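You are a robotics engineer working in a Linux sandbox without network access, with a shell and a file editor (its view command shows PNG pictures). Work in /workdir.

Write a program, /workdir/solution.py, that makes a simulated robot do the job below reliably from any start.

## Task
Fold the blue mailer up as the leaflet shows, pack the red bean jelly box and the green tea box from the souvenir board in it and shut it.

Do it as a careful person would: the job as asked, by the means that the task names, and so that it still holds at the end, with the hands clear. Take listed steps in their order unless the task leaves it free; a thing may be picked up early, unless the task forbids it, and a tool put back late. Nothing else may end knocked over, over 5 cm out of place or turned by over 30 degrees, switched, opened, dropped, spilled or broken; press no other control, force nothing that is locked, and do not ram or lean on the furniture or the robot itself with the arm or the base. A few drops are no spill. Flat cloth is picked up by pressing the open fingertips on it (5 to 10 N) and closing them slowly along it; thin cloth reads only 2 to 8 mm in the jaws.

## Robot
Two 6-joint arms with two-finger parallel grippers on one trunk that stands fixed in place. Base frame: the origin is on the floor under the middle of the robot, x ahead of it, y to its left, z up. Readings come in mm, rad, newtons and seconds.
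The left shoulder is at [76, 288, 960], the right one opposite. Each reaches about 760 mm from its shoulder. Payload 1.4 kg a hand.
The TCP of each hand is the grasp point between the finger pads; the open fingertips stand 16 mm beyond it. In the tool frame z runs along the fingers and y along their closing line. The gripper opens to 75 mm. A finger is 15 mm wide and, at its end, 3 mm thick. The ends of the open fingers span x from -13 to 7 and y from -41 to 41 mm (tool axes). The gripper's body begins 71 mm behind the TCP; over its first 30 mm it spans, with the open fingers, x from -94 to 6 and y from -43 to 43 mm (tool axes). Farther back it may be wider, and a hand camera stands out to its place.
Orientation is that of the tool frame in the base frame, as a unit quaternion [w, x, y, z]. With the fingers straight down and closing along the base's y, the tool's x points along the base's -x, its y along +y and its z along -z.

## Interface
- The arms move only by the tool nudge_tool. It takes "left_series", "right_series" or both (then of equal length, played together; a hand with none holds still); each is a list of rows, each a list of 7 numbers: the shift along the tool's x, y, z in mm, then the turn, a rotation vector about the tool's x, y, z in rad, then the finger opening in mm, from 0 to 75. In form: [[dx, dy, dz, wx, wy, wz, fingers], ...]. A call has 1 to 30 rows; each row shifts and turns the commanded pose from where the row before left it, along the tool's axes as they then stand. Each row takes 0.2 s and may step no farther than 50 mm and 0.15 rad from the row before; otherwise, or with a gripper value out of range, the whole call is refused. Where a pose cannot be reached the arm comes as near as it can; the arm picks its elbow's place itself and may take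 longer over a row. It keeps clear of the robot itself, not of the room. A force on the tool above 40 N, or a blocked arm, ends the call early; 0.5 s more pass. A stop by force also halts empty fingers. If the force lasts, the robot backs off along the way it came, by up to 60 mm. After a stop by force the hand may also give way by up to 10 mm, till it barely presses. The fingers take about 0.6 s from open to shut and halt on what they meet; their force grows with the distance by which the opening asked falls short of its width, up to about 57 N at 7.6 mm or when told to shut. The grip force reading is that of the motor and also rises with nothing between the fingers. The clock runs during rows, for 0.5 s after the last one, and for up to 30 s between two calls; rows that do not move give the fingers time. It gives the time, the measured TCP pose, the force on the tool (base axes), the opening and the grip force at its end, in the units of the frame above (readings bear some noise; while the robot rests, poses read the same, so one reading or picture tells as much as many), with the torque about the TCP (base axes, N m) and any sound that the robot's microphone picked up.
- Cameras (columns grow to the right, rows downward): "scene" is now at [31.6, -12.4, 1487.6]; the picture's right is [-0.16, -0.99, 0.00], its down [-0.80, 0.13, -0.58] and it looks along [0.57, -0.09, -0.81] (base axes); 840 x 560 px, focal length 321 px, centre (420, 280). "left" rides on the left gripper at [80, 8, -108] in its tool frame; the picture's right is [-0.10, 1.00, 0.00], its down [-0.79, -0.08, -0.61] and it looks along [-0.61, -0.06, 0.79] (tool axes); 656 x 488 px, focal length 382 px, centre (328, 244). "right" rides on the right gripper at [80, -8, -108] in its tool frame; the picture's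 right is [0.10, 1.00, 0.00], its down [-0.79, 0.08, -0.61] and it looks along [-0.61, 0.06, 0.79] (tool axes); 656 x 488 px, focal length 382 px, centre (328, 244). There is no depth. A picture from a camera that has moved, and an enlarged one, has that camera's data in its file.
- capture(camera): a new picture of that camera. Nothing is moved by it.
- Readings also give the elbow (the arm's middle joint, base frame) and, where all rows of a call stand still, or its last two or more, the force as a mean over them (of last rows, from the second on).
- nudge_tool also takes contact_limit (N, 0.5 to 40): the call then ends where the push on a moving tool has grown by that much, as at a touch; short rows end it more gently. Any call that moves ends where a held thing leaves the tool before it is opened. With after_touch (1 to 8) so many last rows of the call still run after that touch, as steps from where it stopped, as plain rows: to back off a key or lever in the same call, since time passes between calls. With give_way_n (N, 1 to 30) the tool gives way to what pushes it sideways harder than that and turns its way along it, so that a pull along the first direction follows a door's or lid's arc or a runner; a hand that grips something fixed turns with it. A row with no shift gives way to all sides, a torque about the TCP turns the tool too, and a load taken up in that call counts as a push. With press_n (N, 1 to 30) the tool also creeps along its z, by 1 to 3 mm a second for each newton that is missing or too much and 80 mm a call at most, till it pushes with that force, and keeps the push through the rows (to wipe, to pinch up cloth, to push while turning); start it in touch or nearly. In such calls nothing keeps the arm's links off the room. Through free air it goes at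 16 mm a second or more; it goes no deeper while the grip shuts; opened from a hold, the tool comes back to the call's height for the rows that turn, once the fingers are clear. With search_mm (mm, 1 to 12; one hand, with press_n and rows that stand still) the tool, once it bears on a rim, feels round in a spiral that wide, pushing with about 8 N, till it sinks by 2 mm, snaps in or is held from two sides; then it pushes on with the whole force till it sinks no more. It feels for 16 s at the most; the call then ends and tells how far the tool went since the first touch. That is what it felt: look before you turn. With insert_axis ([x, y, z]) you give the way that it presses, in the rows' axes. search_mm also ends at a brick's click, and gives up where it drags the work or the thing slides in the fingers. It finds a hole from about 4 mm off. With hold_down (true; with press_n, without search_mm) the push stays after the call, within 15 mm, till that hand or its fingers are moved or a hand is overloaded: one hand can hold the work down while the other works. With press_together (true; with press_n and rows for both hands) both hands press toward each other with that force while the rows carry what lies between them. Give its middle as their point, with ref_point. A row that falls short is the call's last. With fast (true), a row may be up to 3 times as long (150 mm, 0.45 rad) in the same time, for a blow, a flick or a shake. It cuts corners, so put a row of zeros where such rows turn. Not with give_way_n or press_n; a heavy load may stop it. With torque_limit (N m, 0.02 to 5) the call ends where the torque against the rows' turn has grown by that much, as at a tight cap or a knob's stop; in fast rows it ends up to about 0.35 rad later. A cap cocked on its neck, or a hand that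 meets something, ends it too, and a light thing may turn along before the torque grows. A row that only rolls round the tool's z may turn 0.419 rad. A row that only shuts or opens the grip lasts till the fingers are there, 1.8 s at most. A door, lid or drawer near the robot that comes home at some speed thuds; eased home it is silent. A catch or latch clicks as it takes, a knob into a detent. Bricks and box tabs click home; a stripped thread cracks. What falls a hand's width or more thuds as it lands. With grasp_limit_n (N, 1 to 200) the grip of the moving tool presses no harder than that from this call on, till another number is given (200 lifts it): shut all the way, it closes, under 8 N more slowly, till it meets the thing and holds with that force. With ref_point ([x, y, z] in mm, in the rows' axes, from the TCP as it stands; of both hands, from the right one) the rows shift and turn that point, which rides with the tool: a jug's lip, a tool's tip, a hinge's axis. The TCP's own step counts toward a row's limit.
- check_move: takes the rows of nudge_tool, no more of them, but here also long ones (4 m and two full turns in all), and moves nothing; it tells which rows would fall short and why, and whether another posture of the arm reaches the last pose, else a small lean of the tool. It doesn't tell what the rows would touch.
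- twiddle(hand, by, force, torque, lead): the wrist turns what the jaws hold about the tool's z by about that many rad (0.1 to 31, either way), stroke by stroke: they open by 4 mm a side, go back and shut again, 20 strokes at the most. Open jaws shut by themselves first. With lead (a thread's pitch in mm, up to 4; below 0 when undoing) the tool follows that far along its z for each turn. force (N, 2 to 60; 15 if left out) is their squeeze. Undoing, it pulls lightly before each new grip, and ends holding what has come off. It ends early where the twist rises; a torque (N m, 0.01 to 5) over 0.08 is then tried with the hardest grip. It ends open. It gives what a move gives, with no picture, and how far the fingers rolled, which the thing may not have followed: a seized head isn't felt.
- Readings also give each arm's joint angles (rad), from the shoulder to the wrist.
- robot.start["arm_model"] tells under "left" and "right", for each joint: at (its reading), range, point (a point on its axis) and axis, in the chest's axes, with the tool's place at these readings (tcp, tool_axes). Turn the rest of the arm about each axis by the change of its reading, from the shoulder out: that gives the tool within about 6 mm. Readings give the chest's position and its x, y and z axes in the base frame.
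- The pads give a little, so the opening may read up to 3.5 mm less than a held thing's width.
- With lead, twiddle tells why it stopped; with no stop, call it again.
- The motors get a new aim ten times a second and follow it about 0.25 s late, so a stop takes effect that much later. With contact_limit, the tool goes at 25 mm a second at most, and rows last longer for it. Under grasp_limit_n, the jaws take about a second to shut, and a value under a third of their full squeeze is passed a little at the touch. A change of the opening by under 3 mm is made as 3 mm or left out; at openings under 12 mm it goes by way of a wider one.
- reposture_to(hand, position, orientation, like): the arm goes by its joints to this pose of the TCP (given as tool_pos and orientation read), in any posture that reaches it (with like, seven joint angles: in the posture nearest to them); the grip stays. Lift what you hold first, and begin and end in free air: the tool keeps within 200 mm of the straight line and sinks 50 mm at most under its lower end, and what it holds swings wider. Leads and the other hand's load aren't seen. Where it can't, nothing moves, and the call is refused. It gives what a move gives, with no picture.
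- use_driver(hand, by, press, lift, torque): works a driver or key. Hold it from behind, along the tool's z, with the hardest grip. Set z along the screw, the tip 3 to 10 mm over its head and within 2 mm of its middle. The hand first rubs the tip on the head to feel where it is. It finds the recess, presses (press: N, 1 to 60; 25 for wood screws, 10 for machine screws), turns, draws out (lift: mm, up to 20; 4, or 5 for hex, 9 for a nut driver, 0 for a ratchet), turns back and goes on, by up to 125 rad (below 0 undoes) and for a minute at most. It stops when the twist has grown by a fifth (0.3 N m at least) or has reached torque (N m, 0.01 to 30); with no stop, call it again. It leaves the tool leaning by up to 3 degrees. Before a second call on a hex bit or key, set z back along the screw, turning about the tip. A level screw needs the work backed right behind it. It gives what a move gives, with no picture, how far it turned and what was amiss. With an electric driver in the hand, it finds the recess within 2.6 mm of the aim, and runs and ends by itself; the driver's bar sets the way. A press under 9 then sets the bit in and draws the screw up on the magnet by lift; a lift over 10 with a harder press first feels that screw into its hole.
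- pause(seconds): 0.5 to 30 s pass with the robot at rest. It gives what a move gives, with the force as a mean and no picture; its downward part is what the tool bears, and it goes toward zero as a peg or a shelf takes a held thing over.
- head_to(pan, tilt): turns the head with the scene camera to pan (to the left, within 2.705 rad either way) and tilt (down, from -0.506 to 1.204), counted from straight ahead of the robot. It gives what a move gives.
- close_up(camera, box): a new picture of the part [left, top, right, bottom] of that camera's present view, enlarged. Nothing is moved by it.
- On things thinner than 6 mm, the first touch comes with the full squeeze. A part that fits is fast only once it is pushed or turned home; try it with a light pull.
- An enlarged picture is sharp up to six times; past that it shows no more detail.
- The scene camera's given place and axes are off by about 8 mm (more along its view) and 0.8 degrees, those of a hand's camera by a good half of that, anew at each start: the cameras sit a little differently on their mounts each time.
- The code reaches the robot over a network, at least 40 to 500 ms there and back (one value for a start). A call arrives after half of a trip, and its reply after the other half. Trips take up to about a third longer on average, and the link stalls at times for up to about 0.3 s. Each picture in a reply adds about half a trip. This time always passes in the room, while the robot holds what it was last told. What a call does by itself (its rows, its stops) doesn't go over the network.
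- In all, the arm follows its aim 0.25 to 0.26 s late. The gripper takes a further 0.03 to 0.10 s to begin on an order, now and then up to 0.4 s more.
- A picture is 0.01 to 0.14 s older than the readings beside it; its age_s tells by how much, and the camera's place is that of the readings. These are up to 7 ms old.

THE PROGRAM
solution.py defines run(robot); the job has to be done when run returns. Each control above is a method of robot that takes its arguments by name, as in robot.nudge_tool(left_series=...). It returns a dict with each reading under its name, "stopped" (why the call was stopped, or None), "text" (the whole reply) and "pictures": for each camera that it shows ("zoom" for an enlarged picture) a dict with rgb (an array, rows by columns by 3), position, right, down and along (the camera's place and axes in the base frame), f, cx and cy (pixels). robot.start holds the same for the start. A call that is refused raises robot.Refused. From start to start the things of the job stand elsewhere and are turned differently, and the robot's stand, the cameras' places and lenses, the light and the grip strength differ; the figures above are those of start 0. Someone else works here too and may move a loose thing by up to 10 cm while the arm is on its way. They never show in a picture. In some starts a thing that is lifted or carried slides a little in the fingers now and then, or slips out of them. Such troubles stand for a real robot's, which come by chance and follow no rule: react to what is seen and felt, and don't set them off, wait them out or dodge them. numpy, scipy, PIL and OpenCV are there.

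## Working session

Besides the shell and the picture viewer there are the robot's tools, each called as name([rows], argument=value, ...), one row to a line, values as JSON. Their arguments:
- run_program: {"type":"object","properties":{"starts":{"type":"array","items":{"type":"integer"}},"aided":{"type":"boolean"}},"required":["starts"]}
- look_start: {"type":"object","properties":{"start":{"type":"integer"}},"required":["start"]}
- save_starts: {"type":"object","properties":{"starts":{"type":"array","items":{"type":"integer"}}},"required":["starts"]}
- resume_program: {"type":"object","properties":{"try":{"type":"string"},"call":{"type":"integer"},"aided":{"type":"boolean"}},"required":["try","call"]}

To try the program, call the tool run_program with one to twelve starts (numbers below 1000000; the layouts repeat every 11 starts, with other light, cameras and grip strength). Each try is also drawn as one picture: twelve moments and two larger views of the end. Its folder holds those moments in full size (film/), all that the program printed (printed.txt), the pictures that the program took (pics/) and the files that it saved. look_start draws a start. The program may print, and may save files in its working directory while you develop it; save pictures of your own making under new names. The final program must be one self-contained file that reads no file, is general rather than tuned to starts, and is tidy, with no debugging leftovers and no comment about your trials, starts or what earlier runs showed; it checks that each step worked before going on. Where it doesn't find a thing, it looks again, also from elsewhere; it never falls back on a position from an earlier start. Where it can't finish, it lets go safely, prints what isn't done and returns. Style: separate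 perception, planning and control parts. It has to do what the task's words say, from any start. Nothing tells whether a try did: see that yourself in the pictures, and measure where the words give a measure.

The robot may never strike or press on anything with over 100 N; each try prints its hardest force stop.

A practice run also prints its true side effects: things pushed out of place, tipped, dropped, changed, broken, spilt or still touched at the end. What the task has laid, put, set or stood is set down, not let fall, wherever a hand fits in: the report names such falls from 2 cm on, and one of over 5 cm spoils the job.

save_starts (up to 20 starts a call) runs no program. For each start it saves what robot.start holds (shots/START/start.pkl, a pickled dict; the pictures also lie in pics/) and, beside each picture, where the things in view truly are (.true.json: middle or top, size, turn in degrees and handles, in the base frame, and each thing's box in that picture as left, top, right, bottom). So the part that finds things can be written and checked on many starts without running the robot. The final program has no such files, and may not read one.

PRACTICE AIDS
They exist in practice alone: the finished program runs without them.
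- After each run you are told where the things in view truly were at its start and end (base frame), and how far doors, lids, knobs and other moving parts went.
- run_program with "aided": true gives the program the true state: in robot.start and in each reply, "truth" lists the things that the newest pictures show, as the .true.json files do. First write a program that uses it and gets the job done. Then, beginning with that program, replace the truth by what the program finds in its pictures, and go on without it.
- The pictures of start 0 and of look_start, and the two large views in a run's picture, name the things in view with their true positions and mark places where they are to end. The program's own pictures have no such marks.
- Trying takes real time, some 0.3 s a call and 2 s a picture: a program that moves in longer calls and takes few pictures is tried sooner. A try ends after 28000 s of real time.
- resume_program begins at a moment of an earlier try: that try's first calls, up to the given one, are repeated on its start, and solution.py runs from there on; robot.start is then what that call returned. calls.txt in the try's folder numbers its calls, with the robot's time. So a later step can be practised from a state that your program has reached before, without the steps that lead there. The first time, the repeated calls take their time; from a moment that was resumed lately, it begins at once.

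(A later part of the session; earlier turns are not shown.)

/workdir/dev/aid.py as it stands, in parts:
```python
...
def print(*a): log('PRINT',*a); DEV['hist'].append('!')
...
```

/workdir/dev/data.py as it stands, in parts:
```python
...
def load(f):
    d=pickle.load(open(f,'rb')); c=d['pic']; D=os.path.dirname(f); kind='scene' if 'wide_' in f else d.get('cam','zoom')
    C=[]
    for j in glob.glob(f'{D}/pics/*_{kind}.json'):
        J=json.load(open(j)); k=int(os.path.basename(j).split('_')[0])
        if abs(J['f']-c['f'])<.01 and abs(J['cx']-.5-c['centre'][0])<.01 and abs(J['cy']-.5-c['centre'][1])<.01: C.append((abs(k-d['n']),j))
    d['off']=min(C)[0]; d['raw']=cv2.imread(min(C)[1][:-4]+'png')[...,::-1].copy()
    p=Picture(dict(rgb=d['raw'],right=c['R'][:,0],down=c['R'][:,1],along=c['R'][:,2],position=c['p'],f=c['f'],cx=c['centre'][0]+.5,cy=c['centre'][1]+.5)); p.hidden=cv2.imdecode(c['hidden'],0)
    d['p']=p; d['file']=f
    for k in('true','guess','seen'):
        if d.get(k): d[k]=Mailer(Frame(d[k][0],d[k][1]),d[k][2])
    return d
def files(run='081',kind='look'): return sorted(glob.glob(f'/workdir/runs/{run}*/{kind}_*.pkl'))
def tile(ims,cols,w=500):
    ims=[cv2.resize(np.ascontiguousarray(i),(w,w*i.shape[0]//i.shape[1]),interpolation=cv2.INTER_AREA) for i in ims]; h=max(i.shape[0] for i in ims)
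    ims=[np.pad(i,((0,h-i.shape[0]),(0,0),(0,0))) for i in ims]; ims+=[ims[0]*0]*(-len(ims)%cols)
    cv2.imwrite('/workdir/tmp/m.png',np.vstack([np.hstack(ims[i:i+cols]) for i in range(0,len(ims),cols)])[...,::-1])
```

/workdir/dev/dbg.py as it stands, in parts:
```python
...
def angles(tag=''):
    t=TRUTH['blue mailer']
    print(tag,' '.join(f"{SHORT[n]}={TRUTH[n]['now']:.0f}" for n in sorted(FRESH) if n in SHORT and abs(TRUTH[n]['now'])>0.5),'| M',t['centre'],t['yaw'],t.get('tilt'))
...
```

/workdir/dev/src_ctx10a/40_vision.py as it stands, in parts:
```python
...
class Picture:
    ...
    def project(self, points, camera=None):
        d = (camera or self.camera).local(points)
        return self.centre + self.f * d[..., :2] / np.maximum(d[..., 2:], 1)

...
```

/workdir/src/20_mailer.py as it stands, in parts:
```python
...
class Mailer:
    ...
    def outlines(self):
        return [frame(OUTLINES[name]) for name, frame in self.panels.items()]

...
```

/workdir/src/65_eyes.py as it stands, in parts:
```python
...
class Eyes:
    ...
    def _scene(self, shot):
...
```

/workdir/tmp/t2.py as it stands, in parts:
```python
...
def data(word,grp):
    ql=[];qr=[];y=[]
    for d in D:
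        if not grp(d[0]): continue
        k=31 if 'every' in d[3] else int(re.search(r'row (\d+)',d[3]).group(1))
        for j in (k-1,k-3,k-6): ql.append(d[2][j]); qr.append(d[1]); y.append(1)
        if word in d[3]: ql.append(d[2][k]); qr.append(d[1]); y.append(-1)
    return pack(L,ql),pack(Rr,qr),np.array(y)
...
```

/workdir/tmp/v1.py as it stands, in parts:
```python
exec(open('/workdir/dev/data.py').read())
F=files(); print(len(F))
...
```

```bash
cd /workdir && sed -n 1,330p src/70_job.py
```

```text
# ---------------------------------------------------------------------------
# The job
# ---------------------------------------------------------------------------
def cheapest(routes):
    return min(routes, key=lambda route: route.cost, default=NO_ROUTE)


class Straddles:
    """The ways to set the jaws across a flap: places along its crease, leans in its plane, and either finger inside."""

    def __init__(self, name, places, leans):
        self.name = name
        self.along, self.lean, self.flip = np.array([(a, b, c) for a in places for b in leans for c in SIDES], float).T
        self.axes = np.array([turn(Z, lean) @ axes_from(-Y, y=Z * flip) for lean, flip in zip(self.lean, self.flip)])
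        self.corner = TIP - np.outer(np.sign(self.axes[:, 1, 0].round(3)), X) * FINGER_EDGE
        self.cost = (self.lean / 15) ** 2

    def stop(self, mailer, radius, angle, tool, grip, push=NO_PUSH, inner=0.0, under=0.0):
        """The fingertips' leading corner, `inner` towards the inner finger, lies at a radius and angle from the crease.

        The tool stands as if it held the flap at the angle `tool`.
        """
        return Stop(mailer.around(self.name, self.along, radius, angle, under),
                    mailer.crease(self.name).R @ turn(X, tool) @ self.axes, mailer.card(without=[self.name]),
                    grip, push, self.corner + np.outer(self.flip, Y) * inner)

    def astride(self, mailer, radius, angle, tool):
        """Two stops that bring the open jaws down over the edge of a flap, which may lie aslant between them."""
        slant = (LENGTH[self.name] - radius) * math.sin(math.radians(tool - angle))
        stop = self.stop(mailer, radius, angle, tool, round(abs(slant)) + 17, NO_PUSH, slant / 2)
        return [stop._replace(at=stop.at + Z * (LENGTH[self.name] - radius + 10)), stop]


def poke(mailer, name, along, angle, radius, under=5.0, force=0.0, shift=NO_PUSH):
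    """The stop at which the shut fingertips push a panel, which stands at an angle, square to its face."""
    shape = mailer.bent({name: angle})
    push = shape.crease(name).R @ turn(X, angle) @ Z * force
    shape = shape.loaded(name, shape.around(name, along, radius, angle), push)
    return Stop(shape.around(name, along, radius, angle, under) + shift, ANY_AXES, shape.card(), 0, push, BALL)


SET = 0.6                   # the share of a bend that a crease keeps when it is held for a while
OVERBEND = 148
UPRIGHT = 88
# How a side wall is rolled: angles of its three creases, the fingertip's radius, the tool's angle, opening and push.
ROLL = np.array([(50, 0, 0, 52, 65, 0, 0), (70, 8, 8, 52, 68, 20, 1), (90, 12, 10, 52, 72, 45, 2), (90, 40, 12, 53, 75, 62, 2),
                 (90, 68, 12, 54, 76, 72, 2), (90, 92, 14, 54, 78, 70, 3), (90, 95, 30, 55, 82, 61, 4), (90, 95, 48, 56, 86, 49, 5),
                 (90, 95, 62, 57, 90, 35, 5)])
PLACES = {"front": (-60, -30, 30, 60), "tuck": (-40, 0, 40), "wing": (0,), "fear": (0,)}


Good = namedtuple("Good", "name frame size")         # the frame is under its middle, x along it


class Skills:
    """What the hands can do with the mailer. Each skill has a planner, which lists routes, and carries out one route."""

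    def __init__(self, hands, mailer):
        self.hands, self.body, self.room = hands, hands.body, hands.room
        self.mailer = mailer
        self.latched = set()
        self.tries = Counter()
        self.holder, self.parting = None, []

    def clear(self):
        for hand in HANDS:
            self.hands.park(hand, self.mailer)

    def let_go(self):
        """Frees both hands from their work: first the one that does not hold the mailer down."""
        body = self.body
        for hand in sorted(HANDS, key=lambda hand: hand == self.holder):
            with suppress(Trouble):
                body.relax(hand)
                body.move({hand: [Aim(grip=min(75, body.opening(hand) + 16 * (body.opening(hand) > 1)))]}, wait=2, grasp_limit_n=200)
                self.hands.leave(hand, self.mailer)

    def held_routes(self, stops, cost, hands=HANDS):
        return [self.room.held_route(self.body.arms[hand], stops, cost) for hand in hands]

    def prise_routes(self, m, name):
        ways = Straddles(name, PLACES[name.rstrip("LR")], range(-36, 37, 12))
        grip = min(75, LENGTH[name] + 10)
        push = -Z * 27 - m.crease(name).R[:, 1] * 4
        tried = self.tries["raise the flap " + name]
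        dip = (-3.2, -4.7, -2.5, -6)[tried % 4]
        stops = [ways.stop(m, -7, 0, 90 + dip, grip, -Z * 2, grip / 2 + 1.5, -CARD / 2)]
        stops += [ways.stop(m, -7, 0, 90 + roll, grip - 7, push, grip / 2 - 1, -CARD / 2) for roll in (dip, 7, 16, 28, 42)]
        cost = 2 * ways.cost + (tried > 1) * 4 * (ways.along != np.take(np.unique(ways.along), tried, mode="wrap"))
        return self.held_routes(stops, np.where([self.room.support(spot) > 5 for spot in stops[0].point], cost, np.inf))

    def prise(self, route, name):
        """Raises a flat panel: one fingertip presses beside the crease, the other takes the edge, and the hand rolls."""
        m, body = self.mailer, self.body
        _, hand, aims, _ = route
        self.hands.reach(hand, aims[0], m, exactly=True)
        body.move({hand: [Aim(push=aims[1].push * Z), aims[1]]}, wait=1, grasp_limit_n=12)
        body.move({hand: [Aim(grip=0)]}, wait=2)
        snug = max(body.opening(hand), LENGTH[name]) - 5.5
        self.mark("grip", hand, name)
        body.move({hand: [aim._replace(grip=grip) for aim, grip in zip(aims[2:], (0, 0, snug, snug))]}, step=22)
        self.mark("roll", hand, name)
        last = body.drives[hand].pose
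        body.move({hand: [Aim(last, 75, NO_PUSH), Aim(last.shifted(Z * 5 - last.R[:, 2] * 10))]}, step=8, grasp_limit_n=200)
        self.mailer = m.bent({name: 19})
        self.hands.leave(hand, self.mailer)

    def front_routes(self, m, top=140):
        ways = Straddles("front", PLACES["front"], range(-36, 37, 12))
        now, r = m.angles["front"], LENGTH["front"] - 16
        routes = []
        for first, turned in sorted({(max(now, a), b) for a in (40, 52, 64) for b in (130, 118)}):
            stops = ways.astride(m, r, now, first)
            stops += [ways.stop(m, r, angle, angle, 0, -Z * 3) for angle in np.linspace(first, turned, 6)]
            stops += [ways.stop(m, r, turned + (top - turned) * share, turned, 0, -Z * push, inner)
                      for share, push, inner in ((0.3, 4, -1), (0.65, 5, -3), (1, 7, -4))]
            stops += [ways.stop(m, r, top, turned, 20, NO_PUSH, -10, under) for under in (10, 75)]
            routes += self.held_routes(stops, ways.cost + (first - now) ** 2 / 400 + (130 - turned) / 4)
        return routes

    def fold_front(self, route, name="front"):
        """Takes the raised front wall by its edge, folds it right over and presses it down."""
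        m, body = self.mailer, self.body
        _, hand, aims, _ = route
        self.take(hand, aims)
        self.mark("pinch", hand, name)
        body.move({hand: aims[3:8]}, step=20)
        self.mark("turned", hand, name)
        body.move({hand: aims[8:11]}, step=15, wait=1, grasp_limit_n=8)
        self.overbend(hand, name, -Z, 1.5)
        self.mark("press", hand, name)
        body.move({hand: aims[11:]}, step=10, grasp_limit_n=200)
        self.mailer = m.bent({name: 78})
        self.hands.leave(hand, self.mailer)

    def take(self, hand, aims, squeeze=200):
        """Pinches a flap: over it, astride it, and with it in line with the fingers."""
        body = self.body
        self.hands.reach(hand, aims[0], self.mailer)
        body.settle(hand)
        body.move({hand: [aims[1]]}, step=10, grasp_limit_n=squeeze)
        body.move({hand: [Aim(grip=aims[1].grip - 15 if aims[1].grip > 26 else 0)]}, wait=1)
        body.move({hand: [aims[2]]}, step=10, wait=1)

    def slide_way(self, m, goal):
        """Frames along which the mailer gets to a goal, in a bow round what lies in its way."""
        card, shares = m.frame.local(m.card().points), np.linspace(0, 1, 19)
        straight = [m.frame.towards(goal, share) for share in shares]
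        wanted = np.interp(shares, (0, 0.5, 1), (self.room.clearance(m.frame(card)), 25, self.room.clearance(goal(card)))).clip(0, 25)

        def bowed(bow):
            return [frame.shifted(bow * 4 * share * (1 - share)) for frame, share in zip(straight, shares)]

        def cost(bow):
            return np.linalg.norm(bow) / 20 + max(max(0, least - self.room.clearance(frame(card))) + max(0, 60 - self.room.support(frame.p))
                                                  for frame, least in zip(bowed(bow)[1:-1:2], wanted[1:-1:2]))

        return bowed(min([NO_PUSH] + [turn(Z, 45 * k) @ X * far for far in (30, 70, 120) for k in range(8)], key=cost))

    def slide_routes(self, m, name, frames):
        ways = Straddles(name, PLACES[name.rstrip("LR")], range(-45, 46, 15))
        now, r = m.angles[name], LENGTH[name] - 22
        routes = []
        for first, last in sorted({(max(now, a), max(now, b)) for a in (42, 62, 80) for b in (42, 65, 88)}):
            rest = max(now, rest_angle(max(first, last)))
            stops = ways.astride(m, r, now, first)
            stops += [ways.stop(m.moved(frame), r, angle, angle, 0, -Z * 2) for frame, angle in zip(frames, np.linspace(first, last, len(frames)))]
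            stops += ways.astride(m.moved(frames[-1]), r, rest, last)[::-1]
            routes += self.held_routes(stops, ways.cost / 2 + (first + last - 2 * now) / 30 + np.linalg.norm(PANELS[name].hinge) / 40)
        return routes

    def slide(self, goal):
        """Slides the mailer by a raised flap to another place, or as much of the way as one hold allows; tells if it did."""
        m = self.mailer
        way, plans = self.slide_way(m, goal), []
        for frames, fine in ((way[::3], 0), (way[:13:2], 12), (way[:7], 24)):
            route = cheapest(route for name in m.handles() for route in self.slide_routes(m, name, frames))
            plans.append((route.cost + fine, route, frames[-1]))
            if route.cost < 15:
                break
        cost, (_, hand, aims, _), end = min(plans, key=lambda plan: plan[0])
        if not math.isfinite(cost):
            return False
        self.take(hand, aims)
        self.mark("taken", hand)
        self.body.move({hand: aims[3:-2]}, step=20)
        self.body.settle(hand, 4, 2)
        self.mark("there", hand)
        self.mailer = m.moved(end)
        self.body.relax(hand)
        self.body.move({hand: [aims[-2]._replace(grip=aims[-2].grip - 12), *aims[-2:]]}, step=10)
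        self.hands.leave(hand, self.mailer)
        return True

    def lift_routes(self, m):
        ways = Straddles("tuck", PLACES["tuck"], range(-45, 46, 15))
        back, lid, tuck = (m.angles[name] for name in ("back", "lid", "tuck"))
        routes = []
        for first, top in ((a, b) for a in (45, 70) for b in (135, 125, 115)):
            stops = ways.astride(m, 36, tuck, max(tuck, first - back - lid))
            for angle, tool in np.linspace((back, max(back + lid + tuck, first)), (top, top - 10), 8):
                shape = m.bent({"back": angle, "lid": lid if angle == back else 0})
                stops.append(ways.stop(shape, 36, tool - angle - shape.angles["lid"], tool - angle - shape.angles["lid"], 0,
                                       shape.panels["lid"].R[:, 1] * 6 * (angle > back)))
            stops += [ways.stop(m.bent({"back": angle}), 36, -10, -10, 0) for angle in (0.85 * top, 0.7 * top)]
            stops += ways.astride(m.bent({"back": SET * top, "lid": 0}), 36, 3, -5)[::-1]
            routes += [self.with_holder(m, route, stops, [(x, y, -y / 30) for x in (-60, 0, 60) for y in (-40, -20)], 15)
                       for route in self.held_routes(stops, ways.cost / 2 + np.abs(ways.along) / 20 + (first - 45) / 15 + (135 - top) / 5)]
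        return routes

    def lift_lid(self, route):
        """Takes the lid by its raised tuck flap and draws it up, taut, so that the back wall rises with it."""
        body = self.body
        hand, aims = self.hold_for(route)
        self.take(hand, aims)
        self.mark("taken", hand, "back")
        body.move({hand: aims[3:6]}, step=12)
        self.mark("half", hand, "back")
        body.move({hand: aims[6:-4]}, step=12)
        self.mark("up", hand, "back")
        body.move({hand: [Aim(push=NO_PUSH)]})
        body.pause(8)
        self.mark("held", hand, "back")
        body.move({hand: aims[-4:]}, step=15)
        self.end(hand, {"back": 66, "tuck": 5})

    def back_routes(self, m):
        now, routes = m.angles["back"], []
        for x in (-55, 0, 55):
            places = [(now, 115, 30), (now, 115, 12)] + [(a, r, 5, 2.5) for a, r in zip(np.linspace(now + 5, 130, 4), (115, 115, 110, 90))]
            places += [(OVERBEND, 55, 5, 4), (120, 80, 8), (100, 100, 8), (88, 120, 16)]
            spots = [(side * far, y, abs(side * far - x) / 30) for side in SIDES for far, y in ((115, -30), (140, -44), (185, -38))]
            routes += self.poke_routes(m, [poke(m, "back", x, *place) for place in places], spots, 15)
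        return routes

    def overbend(self, hand, name, way, under):
        """Presses a wall, whose ears by now bear on the side panels, just so far over and keeps it there for a while."""
        body, force, held = self.body, 8, 0
        while held < 5:
            body.move({hand: [Aim(push=way * force)]}, wait=5)
            _, y, z = self.mailer.crease(name).local(body.pose(hand)(body.drives[hand].at))
            lack = OVERBEND - math.degrees(math.atan2(z, y) + under / math.hypot(y, z))
            self.mark("%.0f N %.0f" % (force, OVERBEND - lack), hand, name)
            held += lack < 2.5 or force == 19 or held > 0
            force = min(19, force + np.clip(lack - 1, -4, 2.5))

    def fold_back(self, route):
        """A fingertip pushes the back wall over from behind, so far that it springs back no more than to upright."""
        body = self.body
        hand, aims = self.begin(route)
        body.follow(hand, aims[1:2], within=4)
        body.move({hand: aims[2:-3]}, step=15)
        self.overbend(hand, "back", unit(unit(aims[-4].push) - Z), 4)
        body.move({hand: aims[-3:]}, step=15)
        self.end(hand, {"back": SET * OVERBEND})

    def true_routes(self, m, name):
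        now, routes = m.angles[name], []
        for x in (-70, 70):
            for r in (52, 100)[:1 + (name == "back")]:
                places = [(now, r, 25), (now, r, 10), ((now + 92) / 2, r, 5, 1), (92, r, 4, 330 / r), (88, r, 8), (85, r, 16)]
                routes += self.poke_routes(m, [poke(m, name, x, *place) for place in places], [(x, 0, 0) for x in (-50, 0, 50)], 15)
        return routes

    def true_up(self, route, name):
        """Pushes a wall that has sagged until its ears stand on the floor."""
        body = self.body
        hand, aims = self.begin(route)
        body.follow(hand, aims[1:3], within=3)
        body.move({hand: aims[3:4]}, step=8)
        self.mark("push", hand, name)
        body.pause(8)
        self.mark("held", hand, name)
        body.move({hand: aims[4:]}, step=4)
        self.end(hand, {name: UPRIGHT})

    def with_holder(self, m, route, stops, spots, force=12):
        """Adds the other hand, pressing on one of the spots (x, y, cost), to a route."""
        if not math.isfinite(route.cost):
            return route
        solid, card = arm_solid(self.body.arms[route.hand], route.aims), swept(stops)
        holds = [self.room.press(self.body.arms[OTHER[route.hand]], m.frame([x, y, 73 if abs(x) == 90 else CARD + 4]), force, card, solid) for x, y, _ in spots]
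        costs = [hold.cost + spot[2] for hold, spot in zip(holds, spots)]
        return route._replace(cost=route.cost + min(costs), hold=holds[np.argmin(costs)].aims)

    def poke_routes(self, m, stops, spots, force=12):
        return [self.with_holder(m, self.room.route(arm, stops), stops, spots, force) for arm in self.body.arms.values()]

    def hold_for(self, route):
        """Holds the mailer for a route; returns the working hand and its aims."""
        _, hand, aims, hold = route
        self.holder = OTHER[hand]
        if len(hold) == 1:
            self.hands.reach(OTHER[hand], hold[0], self.mailer, exactly=True)
        else:
            self.take(OTHER[hand], hold)
            self.body.move({OTHER[hand]: hold[3:4]})
            self.mailer = self.mailer.bent({"front": UPRIGHT})
        self.parting = hold[4:]
        drift = self.body.miss(OTHER[hand]) * (X + Y)
        self.mailer = self.mailer.moved(self.mailer.frame.shifted(drift))
        self.mark("drift %s" % self.mailer.frame.p)
        return hand, [aim._replace(pose=aim.pose.shifted(drift)) for aim in aims]

    def begin(self, route):
        hand, aims = self.hold_for(route)
        self.hands.reach(hand, aims[0], self.mailer)
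        self.body.settle(hand)
        return hand, aims

    def end(self, hand, angles):
        self.mailer = mailer = self.mailer.bent(angles)
        self.hands.leave(hand, mailer)
        if self.parting:
            self.body.relax(OTHER[hand])
            self.body.move({OTHER[hand]: [Aim(grip=self.parting[0].grip), Aim(), *self.parting]}, step=10)
        self.hands.leave(OTHER[hand], mailer)

    def sweep_routes(self, m, name, to, rest):
        now, r = m.angles[name], LENGTH[name] - 10
        way, up = np.sign(to - now), np.sign(m.crease(name).R[2, 0])
        stops = [poke(m, name, -14 * up, now, radius, way * 14) for radius in (r + 25, r)]
        stops += [poke(m, name, up * np.interp(angle, (0, 90), (-13, -6)), angle, r, way * 5, way * strength(name) / r)
                  for angle in np.linspace(now + way * 8, to, 2 + int(abs(to - now) / 25))]
        stops += [poke(m, name, 0, angle, r, way * under) for angle, under in (((to + rest) / 2, 8), (rest, 18))]
        return self.poke_routes(m, stops, [(-PANELS[name].outward[0] * x, 0, x / 100) for x in (0, 30, 60)], 15)

    def sweep(self, route, name, _, rest):
        """A fingertip sweeps an ear or a wing round, past the angle at which it is to rest."""
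        body = self.body
```

```bash
cd /workdir && sed -n 330,570p src/70_job.py; cat src/60_hands.py
```

```text
        body = self.body
        hand, aims = self.begin(route)
        for aim in aims[1:-2]:
            body.follow(hand, [aim], within=4)
            self.mark("s", hand, name)
        body.pause(8)
        body.move({hand: aims[-2:]}, step=10)
        self.end(hand, {name: rest})

    def raise_routes(self, m, side):
        outer, routes = "outer" + SUFFIX[side], []
        for y in (-35,):
            along = -y * side
            stops = [poke(m, outer, along, 16, radius, radius * math.tan(math.radians(16)) - 8) for radius in (150, 114)]
            stops += [poke(m, outer, along, angle, 120, 5, 1) for angle in (16, 35, 55, 75, 95)]
            stops += [poke(m, outer, along, angle, 120, under) for angle, under in ((75, 8), (52, 16))]
            routes += [self.with_front_held(m, self.room.route(arm, stops), stops, side, 22) for arm in self.body.arms.values()]
        return routes

    def raise_side(self, route, side):
        """One hand tips the mailer up by its front wall, so that a fingertip of the other gets under a side wall to raise it."""
        m, body = self.mailer, self.body
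        hand, aims = self.hold_for(route)
        self.hands.reach(hand, aims[0], self.mailer)
        body.settle(hand)
        down = body.drives[OTHER[hand]].pose
        body.move({OTHER[hand]: [Aim(push=NO_PUSH), Aim(down.shifted(m.frame.R @ [0, 4, 30]))]}, step=8)
        body.settle(OTHER[hand], 3)
        self.mark("lifted", hand, "outer" + SUFFIX[side], pic=True)
        body.follow(hand, aims[1:2])
        body.move({hand: aims[2:3], OTHER[hand]: [Aim(down), Aim(push=-Z * 8)]}, step=6)
        self.mark("under", hand, "outer" + SUFFIX[side])
        body.move({hand: aims[3:-2]}, step=12)
        self.mark("up", hand, "outer" + SUFFIX[side])
        body.pause(8)
        body.move({hand: aims[-2:]}, step=12)
        self.end(hand, {"outer" + SUFFIX[side]: 50})

    def side_routes(self, m, side):
        outer, top, inner = (part + SUFFIX[side] for part in ("outer", "top", "inner"))
        ways = Straddles(inner, (-25, -12, 0, 12, 25), range(-48, 49, 8))
        now = [m.angles[name] for name in (outer, top, inner)]

        def stop(wall, strip, flap, radius, tool, grip, force=0, under=2):
            shape = m.bent({outer: wall, top: strip, "front": UPRIGHT})
            push = (shape.crease(inner).R @ turn(X, flap) @ Z if flap < 30 else -Z) * force
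            return ways.stop(shape, radius, flap, tool - wall - strip, grip, push, grip / 2 + 1, under)

        curl, curls = now[1] + now[2], ROLL[:, 1] + ROLL[:, 2]
        if curl < 45:
            stops = [stop(*now, 52, 66, 0, under=under) for under in (30, 12)]
            stops += [stop(*row) for row in ROLL[ROLL[:, 0] + curls > sum(now) + 15]]
        else:
            radius, tool, grip = (np.interp(curl, curls, ROLL[:, k]) for k in (3, 4, 5))
            stops = [stop(wall, *now[1:], radius, tool - 0.8 * (90 - wall), min(grip + 6, 75), under=5) for wall in np.linspace(now[0], 90, 3)]
            stops.insert(0, stops[0]._replace(at=stops[0].at + Z * curl / 2.5))
            stops += [stop(*row) for row in ROLL[curls > curl + 10]]
        stops += [stop(90, 90, 90, radius, 90, 30, under=10) for radius in (56, -20)]
        routes = self.held_routes(stops, ways.cost / 4 + np.abs(ways.along) / 25)
        if m.angles["outer" + SUFFIX[-side]] > 80:
            return [self.with_holder(m, route, stops, [(-side * x, y, 0) for x in (30, 55, 90) for y in (-25, 0)]) for route in routes]
        return [self.with_front_held(m, route, stops) for route in routes]

    def with_front_held(self, m, route, stops, side=0, lift=0):
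        """Adds the other hand, holding the front wall upright and down, to a route."""
        if not math.isfinite(route.cost):
            return route
        ways = Straddles("front", (-side * 25, -side * 45) if side else (-65, -45, -25, 25, 45, 65), range(-60, 61, 10))
        now = m.angles["front"]
        points = swept(stops).points
        card = Card(points[m.frame.local(points)[:, 1] > -50], {})
        holds = ways.astride(m, 35, now, 85) + [ways.stop(m, 35, UPRIGHT, 85, 0),
                                                ways.stop(m, 35, UPRIGHT, UPRIGHT, 0, -Z * 12 * (not lift))._replace(card=card)]
        holds += ways.astride(m, 35, max(now, 55), 85)[::-1]
        hold = self.room.held_route(self.body.arms[OTHER[route.hand]], holds, ways.cost / 8 + np.abs(ways.along) / 20,
                                    arm_solid(self.body.arms[route.hand], route.aims))
        return route._replace(cost=route.cost + hold.cost, hold=hold.aims)

    def roll_side(self, route, side):
        """Rolls a raised side wall over the ears and squeezes its tabs home."""
        body = self.body
        hand, aims = self.begin(route)
        for aim in aims[1:-2]:
            body.follow(hand, [aim], within=4)
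            self.mark("r", hand, "inner" + SUFFIX[side])
        body.clicked = False
        low = aims[-2].pose.shifted(-Z * 7)
        for attempt in range(3):
            if attempt:
                body.relax(hand)
                body.move({hand: [Aim(grip=30), aims[-3]._replace(push=-Z * 4 * attempt)]}, wait=1, grasp_limit_n=200)
            body.move({hand: [Aim(low, 10, -Z * 4), Aim(grip=0)]}, step=8, wait=2)
            self.mark("sq", hand, "inner" + SUFFIX[side])
            if not body.clicked and body.opening(hand) < 11:
                body.move({hand: [Aim(), Aim(), Aim(push=-Z * 20)]}, wait=5, grasp_limit_n=7)
                self.mark("top", hand, "inner" + SUFFIX[side])
            if body.clicked:
                self.latched.add(side)
                break
        body.relax(hand)
        body.move({hand: [Aim(grip=30), aims[-2], aims[-1]]}, step=15, grasp_limit_n=200)
        self.end(hand, {part + SUFFIX[side]: 90 for part in ("outer", "top", "inner")} | {"front": UPRIGHT})

    def wing_routes(self, m, name, to, rest):
        now, r = m.angles[name], LENGTH[name] - 10
        low = -16 * np.sign(m.crease(name).R[2, 0])
        stops = [poke(m, name, low, now, radius, 14) for radius in (r + 25, r)]
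        stops += [poke(m, name, low, angle, r, 5, 1.8) for angle in np.linspace(now + 8, to, 2 + int((to - now) / 25))]
        stops += [poke(m, name, low, angle, r, under) for angle, under in ((0.8 * to, 8), (rest, 18))]
        return [self.with_front_held(m, self.room.route(arm, stops), stops) for arm in self.body.arms.values()]

    def pack_routes(self, m, good, x):
        along, lean, skew, tilt, flip, end = np.array(list(product((-12, 0, 12), range(-48, 49, 6), range(-20, 21, 10), (-8, 0, 8), SIDES, SIDES))).T
        axes = turns(X, tilt) @ turns(Z, skew) @ turns(Y, lean + 180) @ turns(Z, 90 + 90 * flip)
        corner = TIP - np.outer(np.sign(axes[:, 2, 0].round(3)), X) * FINGER_EDGE - np.outer(np.abs(tilt) / 3, -Z)
        there = m.frame.R @ turns(Z, 90 * end)
        width = good.size[1]

        def stop(foot, R, height, grip):
            return Stop(foot + along[:, None] * R[..., 0] + Z * (5 + height), R @ axes, m.card(), grip, NO_PUSH, corner)

        stops = [stop(good.frame.p, good.frame.R, height, grip) for height, grip in ((45, 75), (0, 75), (30, width))]
        stops += [stop(m.frame([x, 4, CARD]), there, height, width + wider) for height, wider in ((90, 0), (30, 0), (0, 0), (0, 9), (80, 9))]
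        cost = (lean / 30) ** 2 + np.abs(along) / 10 + (skew / 10) ** 2 + np.abs(tilt) / 4
        return [Room(self.room.table).held_route(arm, stops, cost) for arm in self.body.arms.values()]

    def pack(self, route, good, x):
        """Takes a box gently by its sides and sets it down in the mailer."""
        m, body = self.mailer, self.body
        _, hand, aims, _ = route
        self.hands.travel(hand, aims[0].pose, 75, m)
        body.settle(hand)
        self.mark("above", hand)
        body.follow(hand, aims[1:2], within=2)
        body.move({hand: [Aim(grip=good.size[1] + 14)]})
        body.move({hand: [Aim(grip=0)]}, wait=9, grasp_limit_n=6)
        self.mark("gripped", hand)
        body.move({hand: [Aim(aims[2].pose), Aim(aims[2].pose.shifted(Z * 30))]}, step=12)
        self.hands.travel(hand, aims[3].pose, 0, m)
        body.settle(hand)
        self.mark("carried", hand)
        body.follow(hand, [Aim(aims[4].pose)], within=2)
        self.mark("over", hand)
        body.move({hand: [Aim(aims[5].pose), Aim(push=-Z * 3)]}, step=6)
        self.mark("down", hand)
        body.move({hand: [aims[6], Aim(), Aim(), aims[7]]}, step=10, grasp_limit_n=200)
        self.mark("off", hand, pic=True)
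        self.hands.leave(hand, m)

    def with_rim_held(self, m, stops, cost, side):
        return [self.with_holder(m, route, stops, [(side * 90, y, abs(y) / 20) for y in (20, 0, -20)], 13)
                for route in self.held_routes(stops, cost)]

    def bend_routes(self, m):
        lid, tuck, routes = m.angles["lid"], m.angles["tuck"], []
        for side, tool in ((side, tool) for side in SIDES for tool in (55, 42)):
            ways = Straddles("tuck", (side * 10, side * 30), range(-45, 46, 15))
            stops = ways.astride(m, 38, tuck, tuck)
            stops += [ways.stop(m.bent({"lid": a}), 38, b, b, 0) for a, b in [*np.linspace((lid, tuck), (tool - 103, 103), 4), (tool - 56, 56)]]
            for ahead, bend, force, under in ((0, 58, 0, 4), (13, 70, 3, 2), (19, 85, 4, 2), (24, 100, 4, 2), (28, 112, 4, 2), (15, 66, 0, 10)):
                shape = m.bent({"lid": tool - 58 + ahead, "tuck": bend})
                stops.append(ways.stop(shape, 38, bend, 58 - ahead, 28, shape.panels["tuck"].R[:, 2] * force, -14, under))
            stops += [stops[-1]._replace(at=stops[-1].at + Z * 30)]
            routes += self.with_rim_held(m, stops, ways.cost / 4 + (55 - tool) / 8, side)
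        return routes

    def bend_tuck(self, route):
        """The jaws turn the tuck flap as far as the wrist allows, then open and push its edge on round."""
        body = self.body
        hand, aims = self.hold_for(route)
        self.take(hand, aims)
        body.move({hand: aims[3:6]}, step=15)
        self.mark("bent", hand, "tuck")
        body.pause(6)
        body.move({hand: aims[6:8]}, step=15, wait=1)
        self.mark("open", hand, "tuck")
        for aim in aims[8:12]:
            body.move({hand: [aim]}, step=8)
            self.mark("v", hand, "tuck")
        body.settle(hand, 3, 2)
        body.pause(4)
        body.move({hand: aims[12:]}, step=10)
        self.end(hand, {"lid": 14, "tuck": 65})

    def tuck_routes(self, m):
        lid, tuck, routes = m.angles["lid"], m.angles["tuck"], []
        for side, least in ((side, least) for side in SIDES for least in (-20, -8)):
            ways = Straddles("tuck", (side * 20, side * 40), range(-45, 46, 15))

            def stop(lid, tuck, slack, force=0, under=2, radius=35):
                shape = m.bent({"lid": lid, "tuck": tuck})
                _, y, z = turn(X, tuck) @ Y * radius + Y * 36
                grip = min(75, math.hypot(y, z) + slack)
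                return ways.stop(shape, radius, tuck, max(least - lid, math.degrees(math.atan2(z, y)) - 90), grip, shape.panels["tuck"].R[:, 2] * force, grip / 2, under)

            first = stop(lid, tuck, 16, 0, 6)
            stops = [first._replace(at=first.at + Z * 25), first]
            stops += [stop(a, b, 8, 3) for a, b in np.linspace((lid, tuck), (45, 112), 4)[1:]]
            stops += [stop(57, 112, 6, 3), stop(68, 110, 6, 3), stop(74, 108, 6, 3, radius=30), stop(71, 104, 14, radius=30)]
            stops += [stops[-1]._replace(at=stops[-1].at + Z * 35)]
            routes += self.with_rim_held(m, stops, ways.cost / 2 + (20 + least) / 10, side)
        return routes

    def tuck_in(self, route):
        """The jaws, astride the lid's front edge, squeeze the tuck flap in and lead it down behind the front wall."""
        body = self.body
        hand, aims = self.begin(route)
        for aim in aims[1:-2]:
            body.follow(hand, [aim], within=2.5)
            self.mark("s", hand, "tuck")
        self.mark("in", hand, "tuck", pic=True)
        body.pause(5)
        body.move({hand: aims[-2:]}, step=8)
        self.end(hand, {"lid": 68, "tuck": 104})

    def shut_routes(self, m):
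        stops = [poke(m, "lid", 0, m.angles["lid"], 90, under) for under in (25, 10)]
        stops += [poke(m.bent({"tuck": 90}), "lid", 0, 90, 90, under) for under in (5, 30)]
        return [self.room.route(arm, stops) for arm in self.body.arms.values()]

    def shut(self, route):
        """Presses the lid home."""
        body = self.body
        _, hand, aims, _ = route
        self.hands.reach(hand, aims[0], self.mailer)
        body.settle(hand)
        body.move({hand: [aims[1], aims[2]._replace(push=-Z * 4), Aim(push=-Z * 12)]}, step=6, wait=3)
        self.mark("home", hand, "lid", pic=True)
        body.pause(8)
        body.move({hand: [Aim(push=NO_PUSH), aims[3]]}, step=8)
        self.mailer = self.mailer.bent({"lid": 90, "tuck": 90})
        self.hands.leave(hand, self.mailer)




OTHER = dict(zip(HANDS, HANDS[::-1]))


class Hands:
    """Takes the hands to and from their work round what is in the way."""

    def __init__(self, body, room):
        self.body, self.room = body, room

    def solid(self, hand):
        """The other arm as it stands."""
        drive = self.body.drives[OTHER[hand]]
        return arm_solid(drive.arm, [Aim(drive.pose, drive.grip, drive.push, drive.at)])

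    def travel(self, hand, pose, grip, mailer):
        self.body.anchor(hand)
        drive = self.body.drives[hand]
        drive.trim = np.zeros(6)
        way = self.room.way(drive.arm, drive.pose, pose, min(grip, drive.grip), mailer.card(), self.solid(hand))
        first = drive.arm.true_pose((drive.q + drive.arm.solve(way[0])[0]) / 2, drive.arm.give(drive.q, 0))
        self.body.move({hand: [Aim(first, None, NO_PUSH)] + [Aim(pose, grip) for pose in way]}, step=35, by_joints=True)

    def standoff(self, hand, pose, grip, mailer):
        return self.room.standoff(self.body.arms[hand], pose, grip, mailer.card(), self.solid(hand))

    def reach(self, hand, aim, mailer, exactly=False):
        """Comes to an aim; the last bit is straight and slow."""
        off = self.standoff(hand, aim.pose, aim.grip, mailer)
        self.travel(hand, off, aim.grip, mailer)
        if exactly:
            self.body.move({hand: [Aim(aim.pose.towards(off, 0.25))]}, step=12)
            self.body.settle(hand)
        self.body.move({hand: [aim._replace(push=NO_PUSH), aim]}, step=4 if exactly else 10)

    def leave(self, hand, mailer):
        drive = self.body.drives[hand]
        self.body.move({hand: [Aim(None, None, NO_PUSH), Aim(self.standoff(hand, drive.pose, drive.grip, mailer))]}, step=12)

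    def park(self, hand, mailer):
        arm = self.body.arms[hand]
        pose = arm.true_pose(np.array([0.7 * arm.side, 0.1, 1.7, 1.2, 0, 0]))
        if np.linalg.norm(self.body.drives[hand].pose.p - pose.p) > 10:
            self.travel(hand, pose, self.body.drives[hand].grip, mailer)
```

```bash
cd /workdir && ls runs/081_start1/ | head -80 | tr '\n' ' '; ls runs/081_start1/pics | wc -l; ls runs/081_start1/pics | grep zoom.png | tr '\n' ' '; grep -n -E "close_up" runs/081_start1/calls.txt | head -8; cat dev/off.py | head -30; nproc; free -g
```

```text
calls.txt ck_112.pkl ck_139.pkl ck_176.pkl ck_207.pkl ck_221.pkl ck_257.pkl ck_274.pkl ck_311.pkl ck_352.pkl ck_385.pkl ck_417.pkl ck_444.pkl ck_496.pkl ck_52.pkl ck_523.pkl ck_566.pkl ck_600.pkl ck_633.pkl ck_66.pkl ck_677.pkl ck_724.pkl ck_762.pkl ck_79.pkl ck_801.pkl ck_840.pkl ck_854.pkl ck_96.pkl film film.png goods_0052.pkl goods_0566.pkl goods_0600.pkl goods_0633.pkl log.txt look_0050.pkl look_0066.pkl look_0079.pkl look_0096.pkl look_0112.pkl look_0139.pkl look_0176.pkl look_0207.pkl look_0221.pkl look_0257.pkl look_0274.pkl look_0311.pkl look_0352.pkl look_0385.pkl look_0417.pkl look_0444.pkl look_0496.pkl look_0523.pkl look_0564.pkl look_0598.pkl look_0631.pkl look_0677.pkl look_0724.pkl look_0762.pkl look_0801.pkl look_0840.pkl look_0854.pkl pics printed.txt solution.py wide_0051.pkl wide_0565.pkl wide_0599.pkl wide_0632.pkl 444
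004_zoom.png 005_zoom.png 060_zoom.png 062_zoom.png 064_zoom.png 083_zoom.png 099_zoom.png 119_zoom.png 137_zoom.png 168_zoom.png 209_zoom.png 243_zoom.png 258_zoom.png 297_zoom.png 315_zoom.png 354_zoom.png 397_zoom.png 431_zoom.png 448_zoom.png 465_zoom.png 494_zoom.png 547_zoom.png 561_zoom.png 575_zoom.png 617_zoom.png 619_zoom.png 647_zoom.png 651_zoom.png 653_zoom.png 680_zoom.png 684_zoom.png 686_zoom.png 731_zoom.png 779_zoom.png 818_zoom.png 852_zoom.png 858_zoom.png 891_zoom.png 898_zoom.png 907_zoom.png 912_zoom.png 4:4 5.6 s close_up
5:5 5.9 s close_up
48:48 88.1 s close_up
50:50 88.8 s close_up
52:52 89.5 s close_up
66:66 120.1 s close_up
79:79 149.7 s close_up
96:96 178.5 s close_up
import glob,time,pickle
for f in sorted(glob.glob('/workdir/src/[1-8]*.py')): exec(compile(open(f).read(),f,'exec'))
np.set_printoptions(precision=1, suppress=True, linewidth=200)
ARMS={h:Arm(h) for h in HANDS}
def desc(r,m):
    if not np.isfinite(r.cost): return f"{r.hand[0]} inf@{len(r.aims)}"
    def one(a):
        z=-a.pose.R[:,2]@m.frame.R; x=a.pose.R[:,0]@m.frame.R
        return f"{math.degrees(math.acos(min(1,z[2]))):.0f}@{math.degrees(math.atan2(z[1],z[0])):.0f}/{math.degrees(math.atan2(x[1],x[0])):.0f}"
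    o=[one(a) for a in r.aims]
    return f"{r.hand[0]} {r.cost:.1f} "+' '.join(x if i==0 or x!=o[i-1] else '.' for i,x in enumerate(o))
import types
def mk(x,y,yaw,z=742,**a): return Mailer(Frame([x,y,z],turn(Z,yaw)),a)
JOB=Job(None,Hands(types.SimpleNamespace(arms=ARMS),Room(742)),mk(400,200,-90))
LAY=[(442,122,-74),(415,178,-67),(422,282,-55),(460,40,-128),(455,-51,-117),(441,222,-67),(471,228,52),(492,359,-77),(451,256,-89),(380,290,-90),(426,267,-61)]
def best(rs):
    r=min(rs,key=lambda r:r.cost,default=Route(math.inf,'x',[])); return f"{r.hand[0]}{r.cost:<3.0f}" if np.isfinite(r.cost) else ' .  '
def scan(label,f,XY,yaws=range(-180,180,15),**a):
    for x,y in XY: print(f'{label:7s}{x},{y:<4d}',''.join(best(f(mk(x,y,yaw,**a))) for yaw in yaws),flush=True)
def head(yaws=range(-180,180,15)): print(' '*15,''.join(f'{y:<4d}' for y in yaws))
def why(f,hand):
    calls=[]; o=Room.held_route
    def spy(s,arm,stops,cost,solid=NOTHING):
        if arm.hand==hand: calls.append((stops,solid,WAYS[-1]))
        return o(s,arm,stops,cost,solid)
    Room.held_route=spy; f(); Room.held_route=o; arm=ARMS[hand]; far=Card(np.array([[5000.,0,0]]),{}); low=Room(-1000); bare=Room(JOB.room.table)
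    for stops,solid,w in calls:
        T=[]
        for s in stops:
            p=s.point-(s.axes@s.at[...,None])[...,0]; q,mg,_=arm.postures(p,s.axes)
2
               total        used        free      shared  buff/cache   available
Mem:               3           0           3           0           0           3
Swap:              0           0           0
```

```bash
cd /workdir && python - <<'E'
s=open('dev/data.py').read()
a=s.index("    C=[]"); b=s.index("    p=Picture")
s=s[:a]+'''    if 'png' in c: d['raw']=cv2.imdecode(c['png'],1)
    else:
        if kind=='zoom':
            k=sum(1 for l in open(D+'/calls.txt') if 'close_up' in l and int(l.split()[0])<=d['n'])
            j=sorted(glob.glob(f'{D}/pics/*_zoom.json'),key=lambda j:int(os.path.basename(j).split('_')[0]))[k-1]
            assert abs(json.load(open(j))['f']-c['f'])<.01
        else:
            k=sum(1 for l in open(D+'/calls.txt') if 'close_up' in l and int(l.split()[0])<=d['n'])
            z=sorted(int(os.path.basename(j).split('_')[0]) for j in glob.glob(f'{D}/pics/*_zoom.json'))[k-1]; j=f'{D}/pics/{z+1:03d}_scene.json'
        d['raw']=cv2.imread(j[:-4]+'png')[...,::-1].copy()
'''+s[b:]
s+='''
def draw(im,p,m,col,k=1):
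    for o in m.outlines(): cv2.polylines(im,[((p.project(o)+.5)*k*16-8).astype(np.int32)],True,col,1,cv2.LINE_AA,4)
    return im
'''
open('dev/data.py','w').write(s)
E
cat > tmp/a.py <<'E'
exec(open('/workdir/dev/data.py').read())
F=files('081_start1'); ims=[]
for i in (10,13,16,24):
    d=load(F[i]); print(d['last'],d['raw'].shape,d['p'].f,{k:round(v) for k,v in d['true'].angles.items() if abs(v)>2})
    ims.append(d['raw'])
tile(ims,2,840)
E
python tmp/a.py
```

```text
['~'] (560, 840, 3) 1132.7 {'front': 76, 'back': 70, 'tuck': 7, 'bearR': -10, 'bearL': 89}
['fold-fearR'] (560, 840, 3) 1139.2 {'front': 74, 'back': 71, 'tuck': 7, 'fearR': 90, 'bearR': 87, 'fearL': 91, 'bearL': 89}
['roll-L'] (560, 840, 3) 1305.8 {'front': 88, 'back': 88, 'tuck': 7, 'fearR': 90, 'bearR': 87, 'fearL': 90, 'bearL': 90, 'outerL': 90, 'topL': 80, 'innerL': 99}
['tuck-lid'] (560, 840, 3) 2034.2 {'front': 89, 'back': 90, 'lid': 37, 'tuck': 66, 'fearR': 90, 'bearR': 90, 'outerR': 90, 'topR': 81, 'innerR': 98, 'wingR': 98, 'fearL': 90, 'bearL': 90, 'outerL': 90, 'topL': 85, 'innerL': 94, 'wingL': 101}
```

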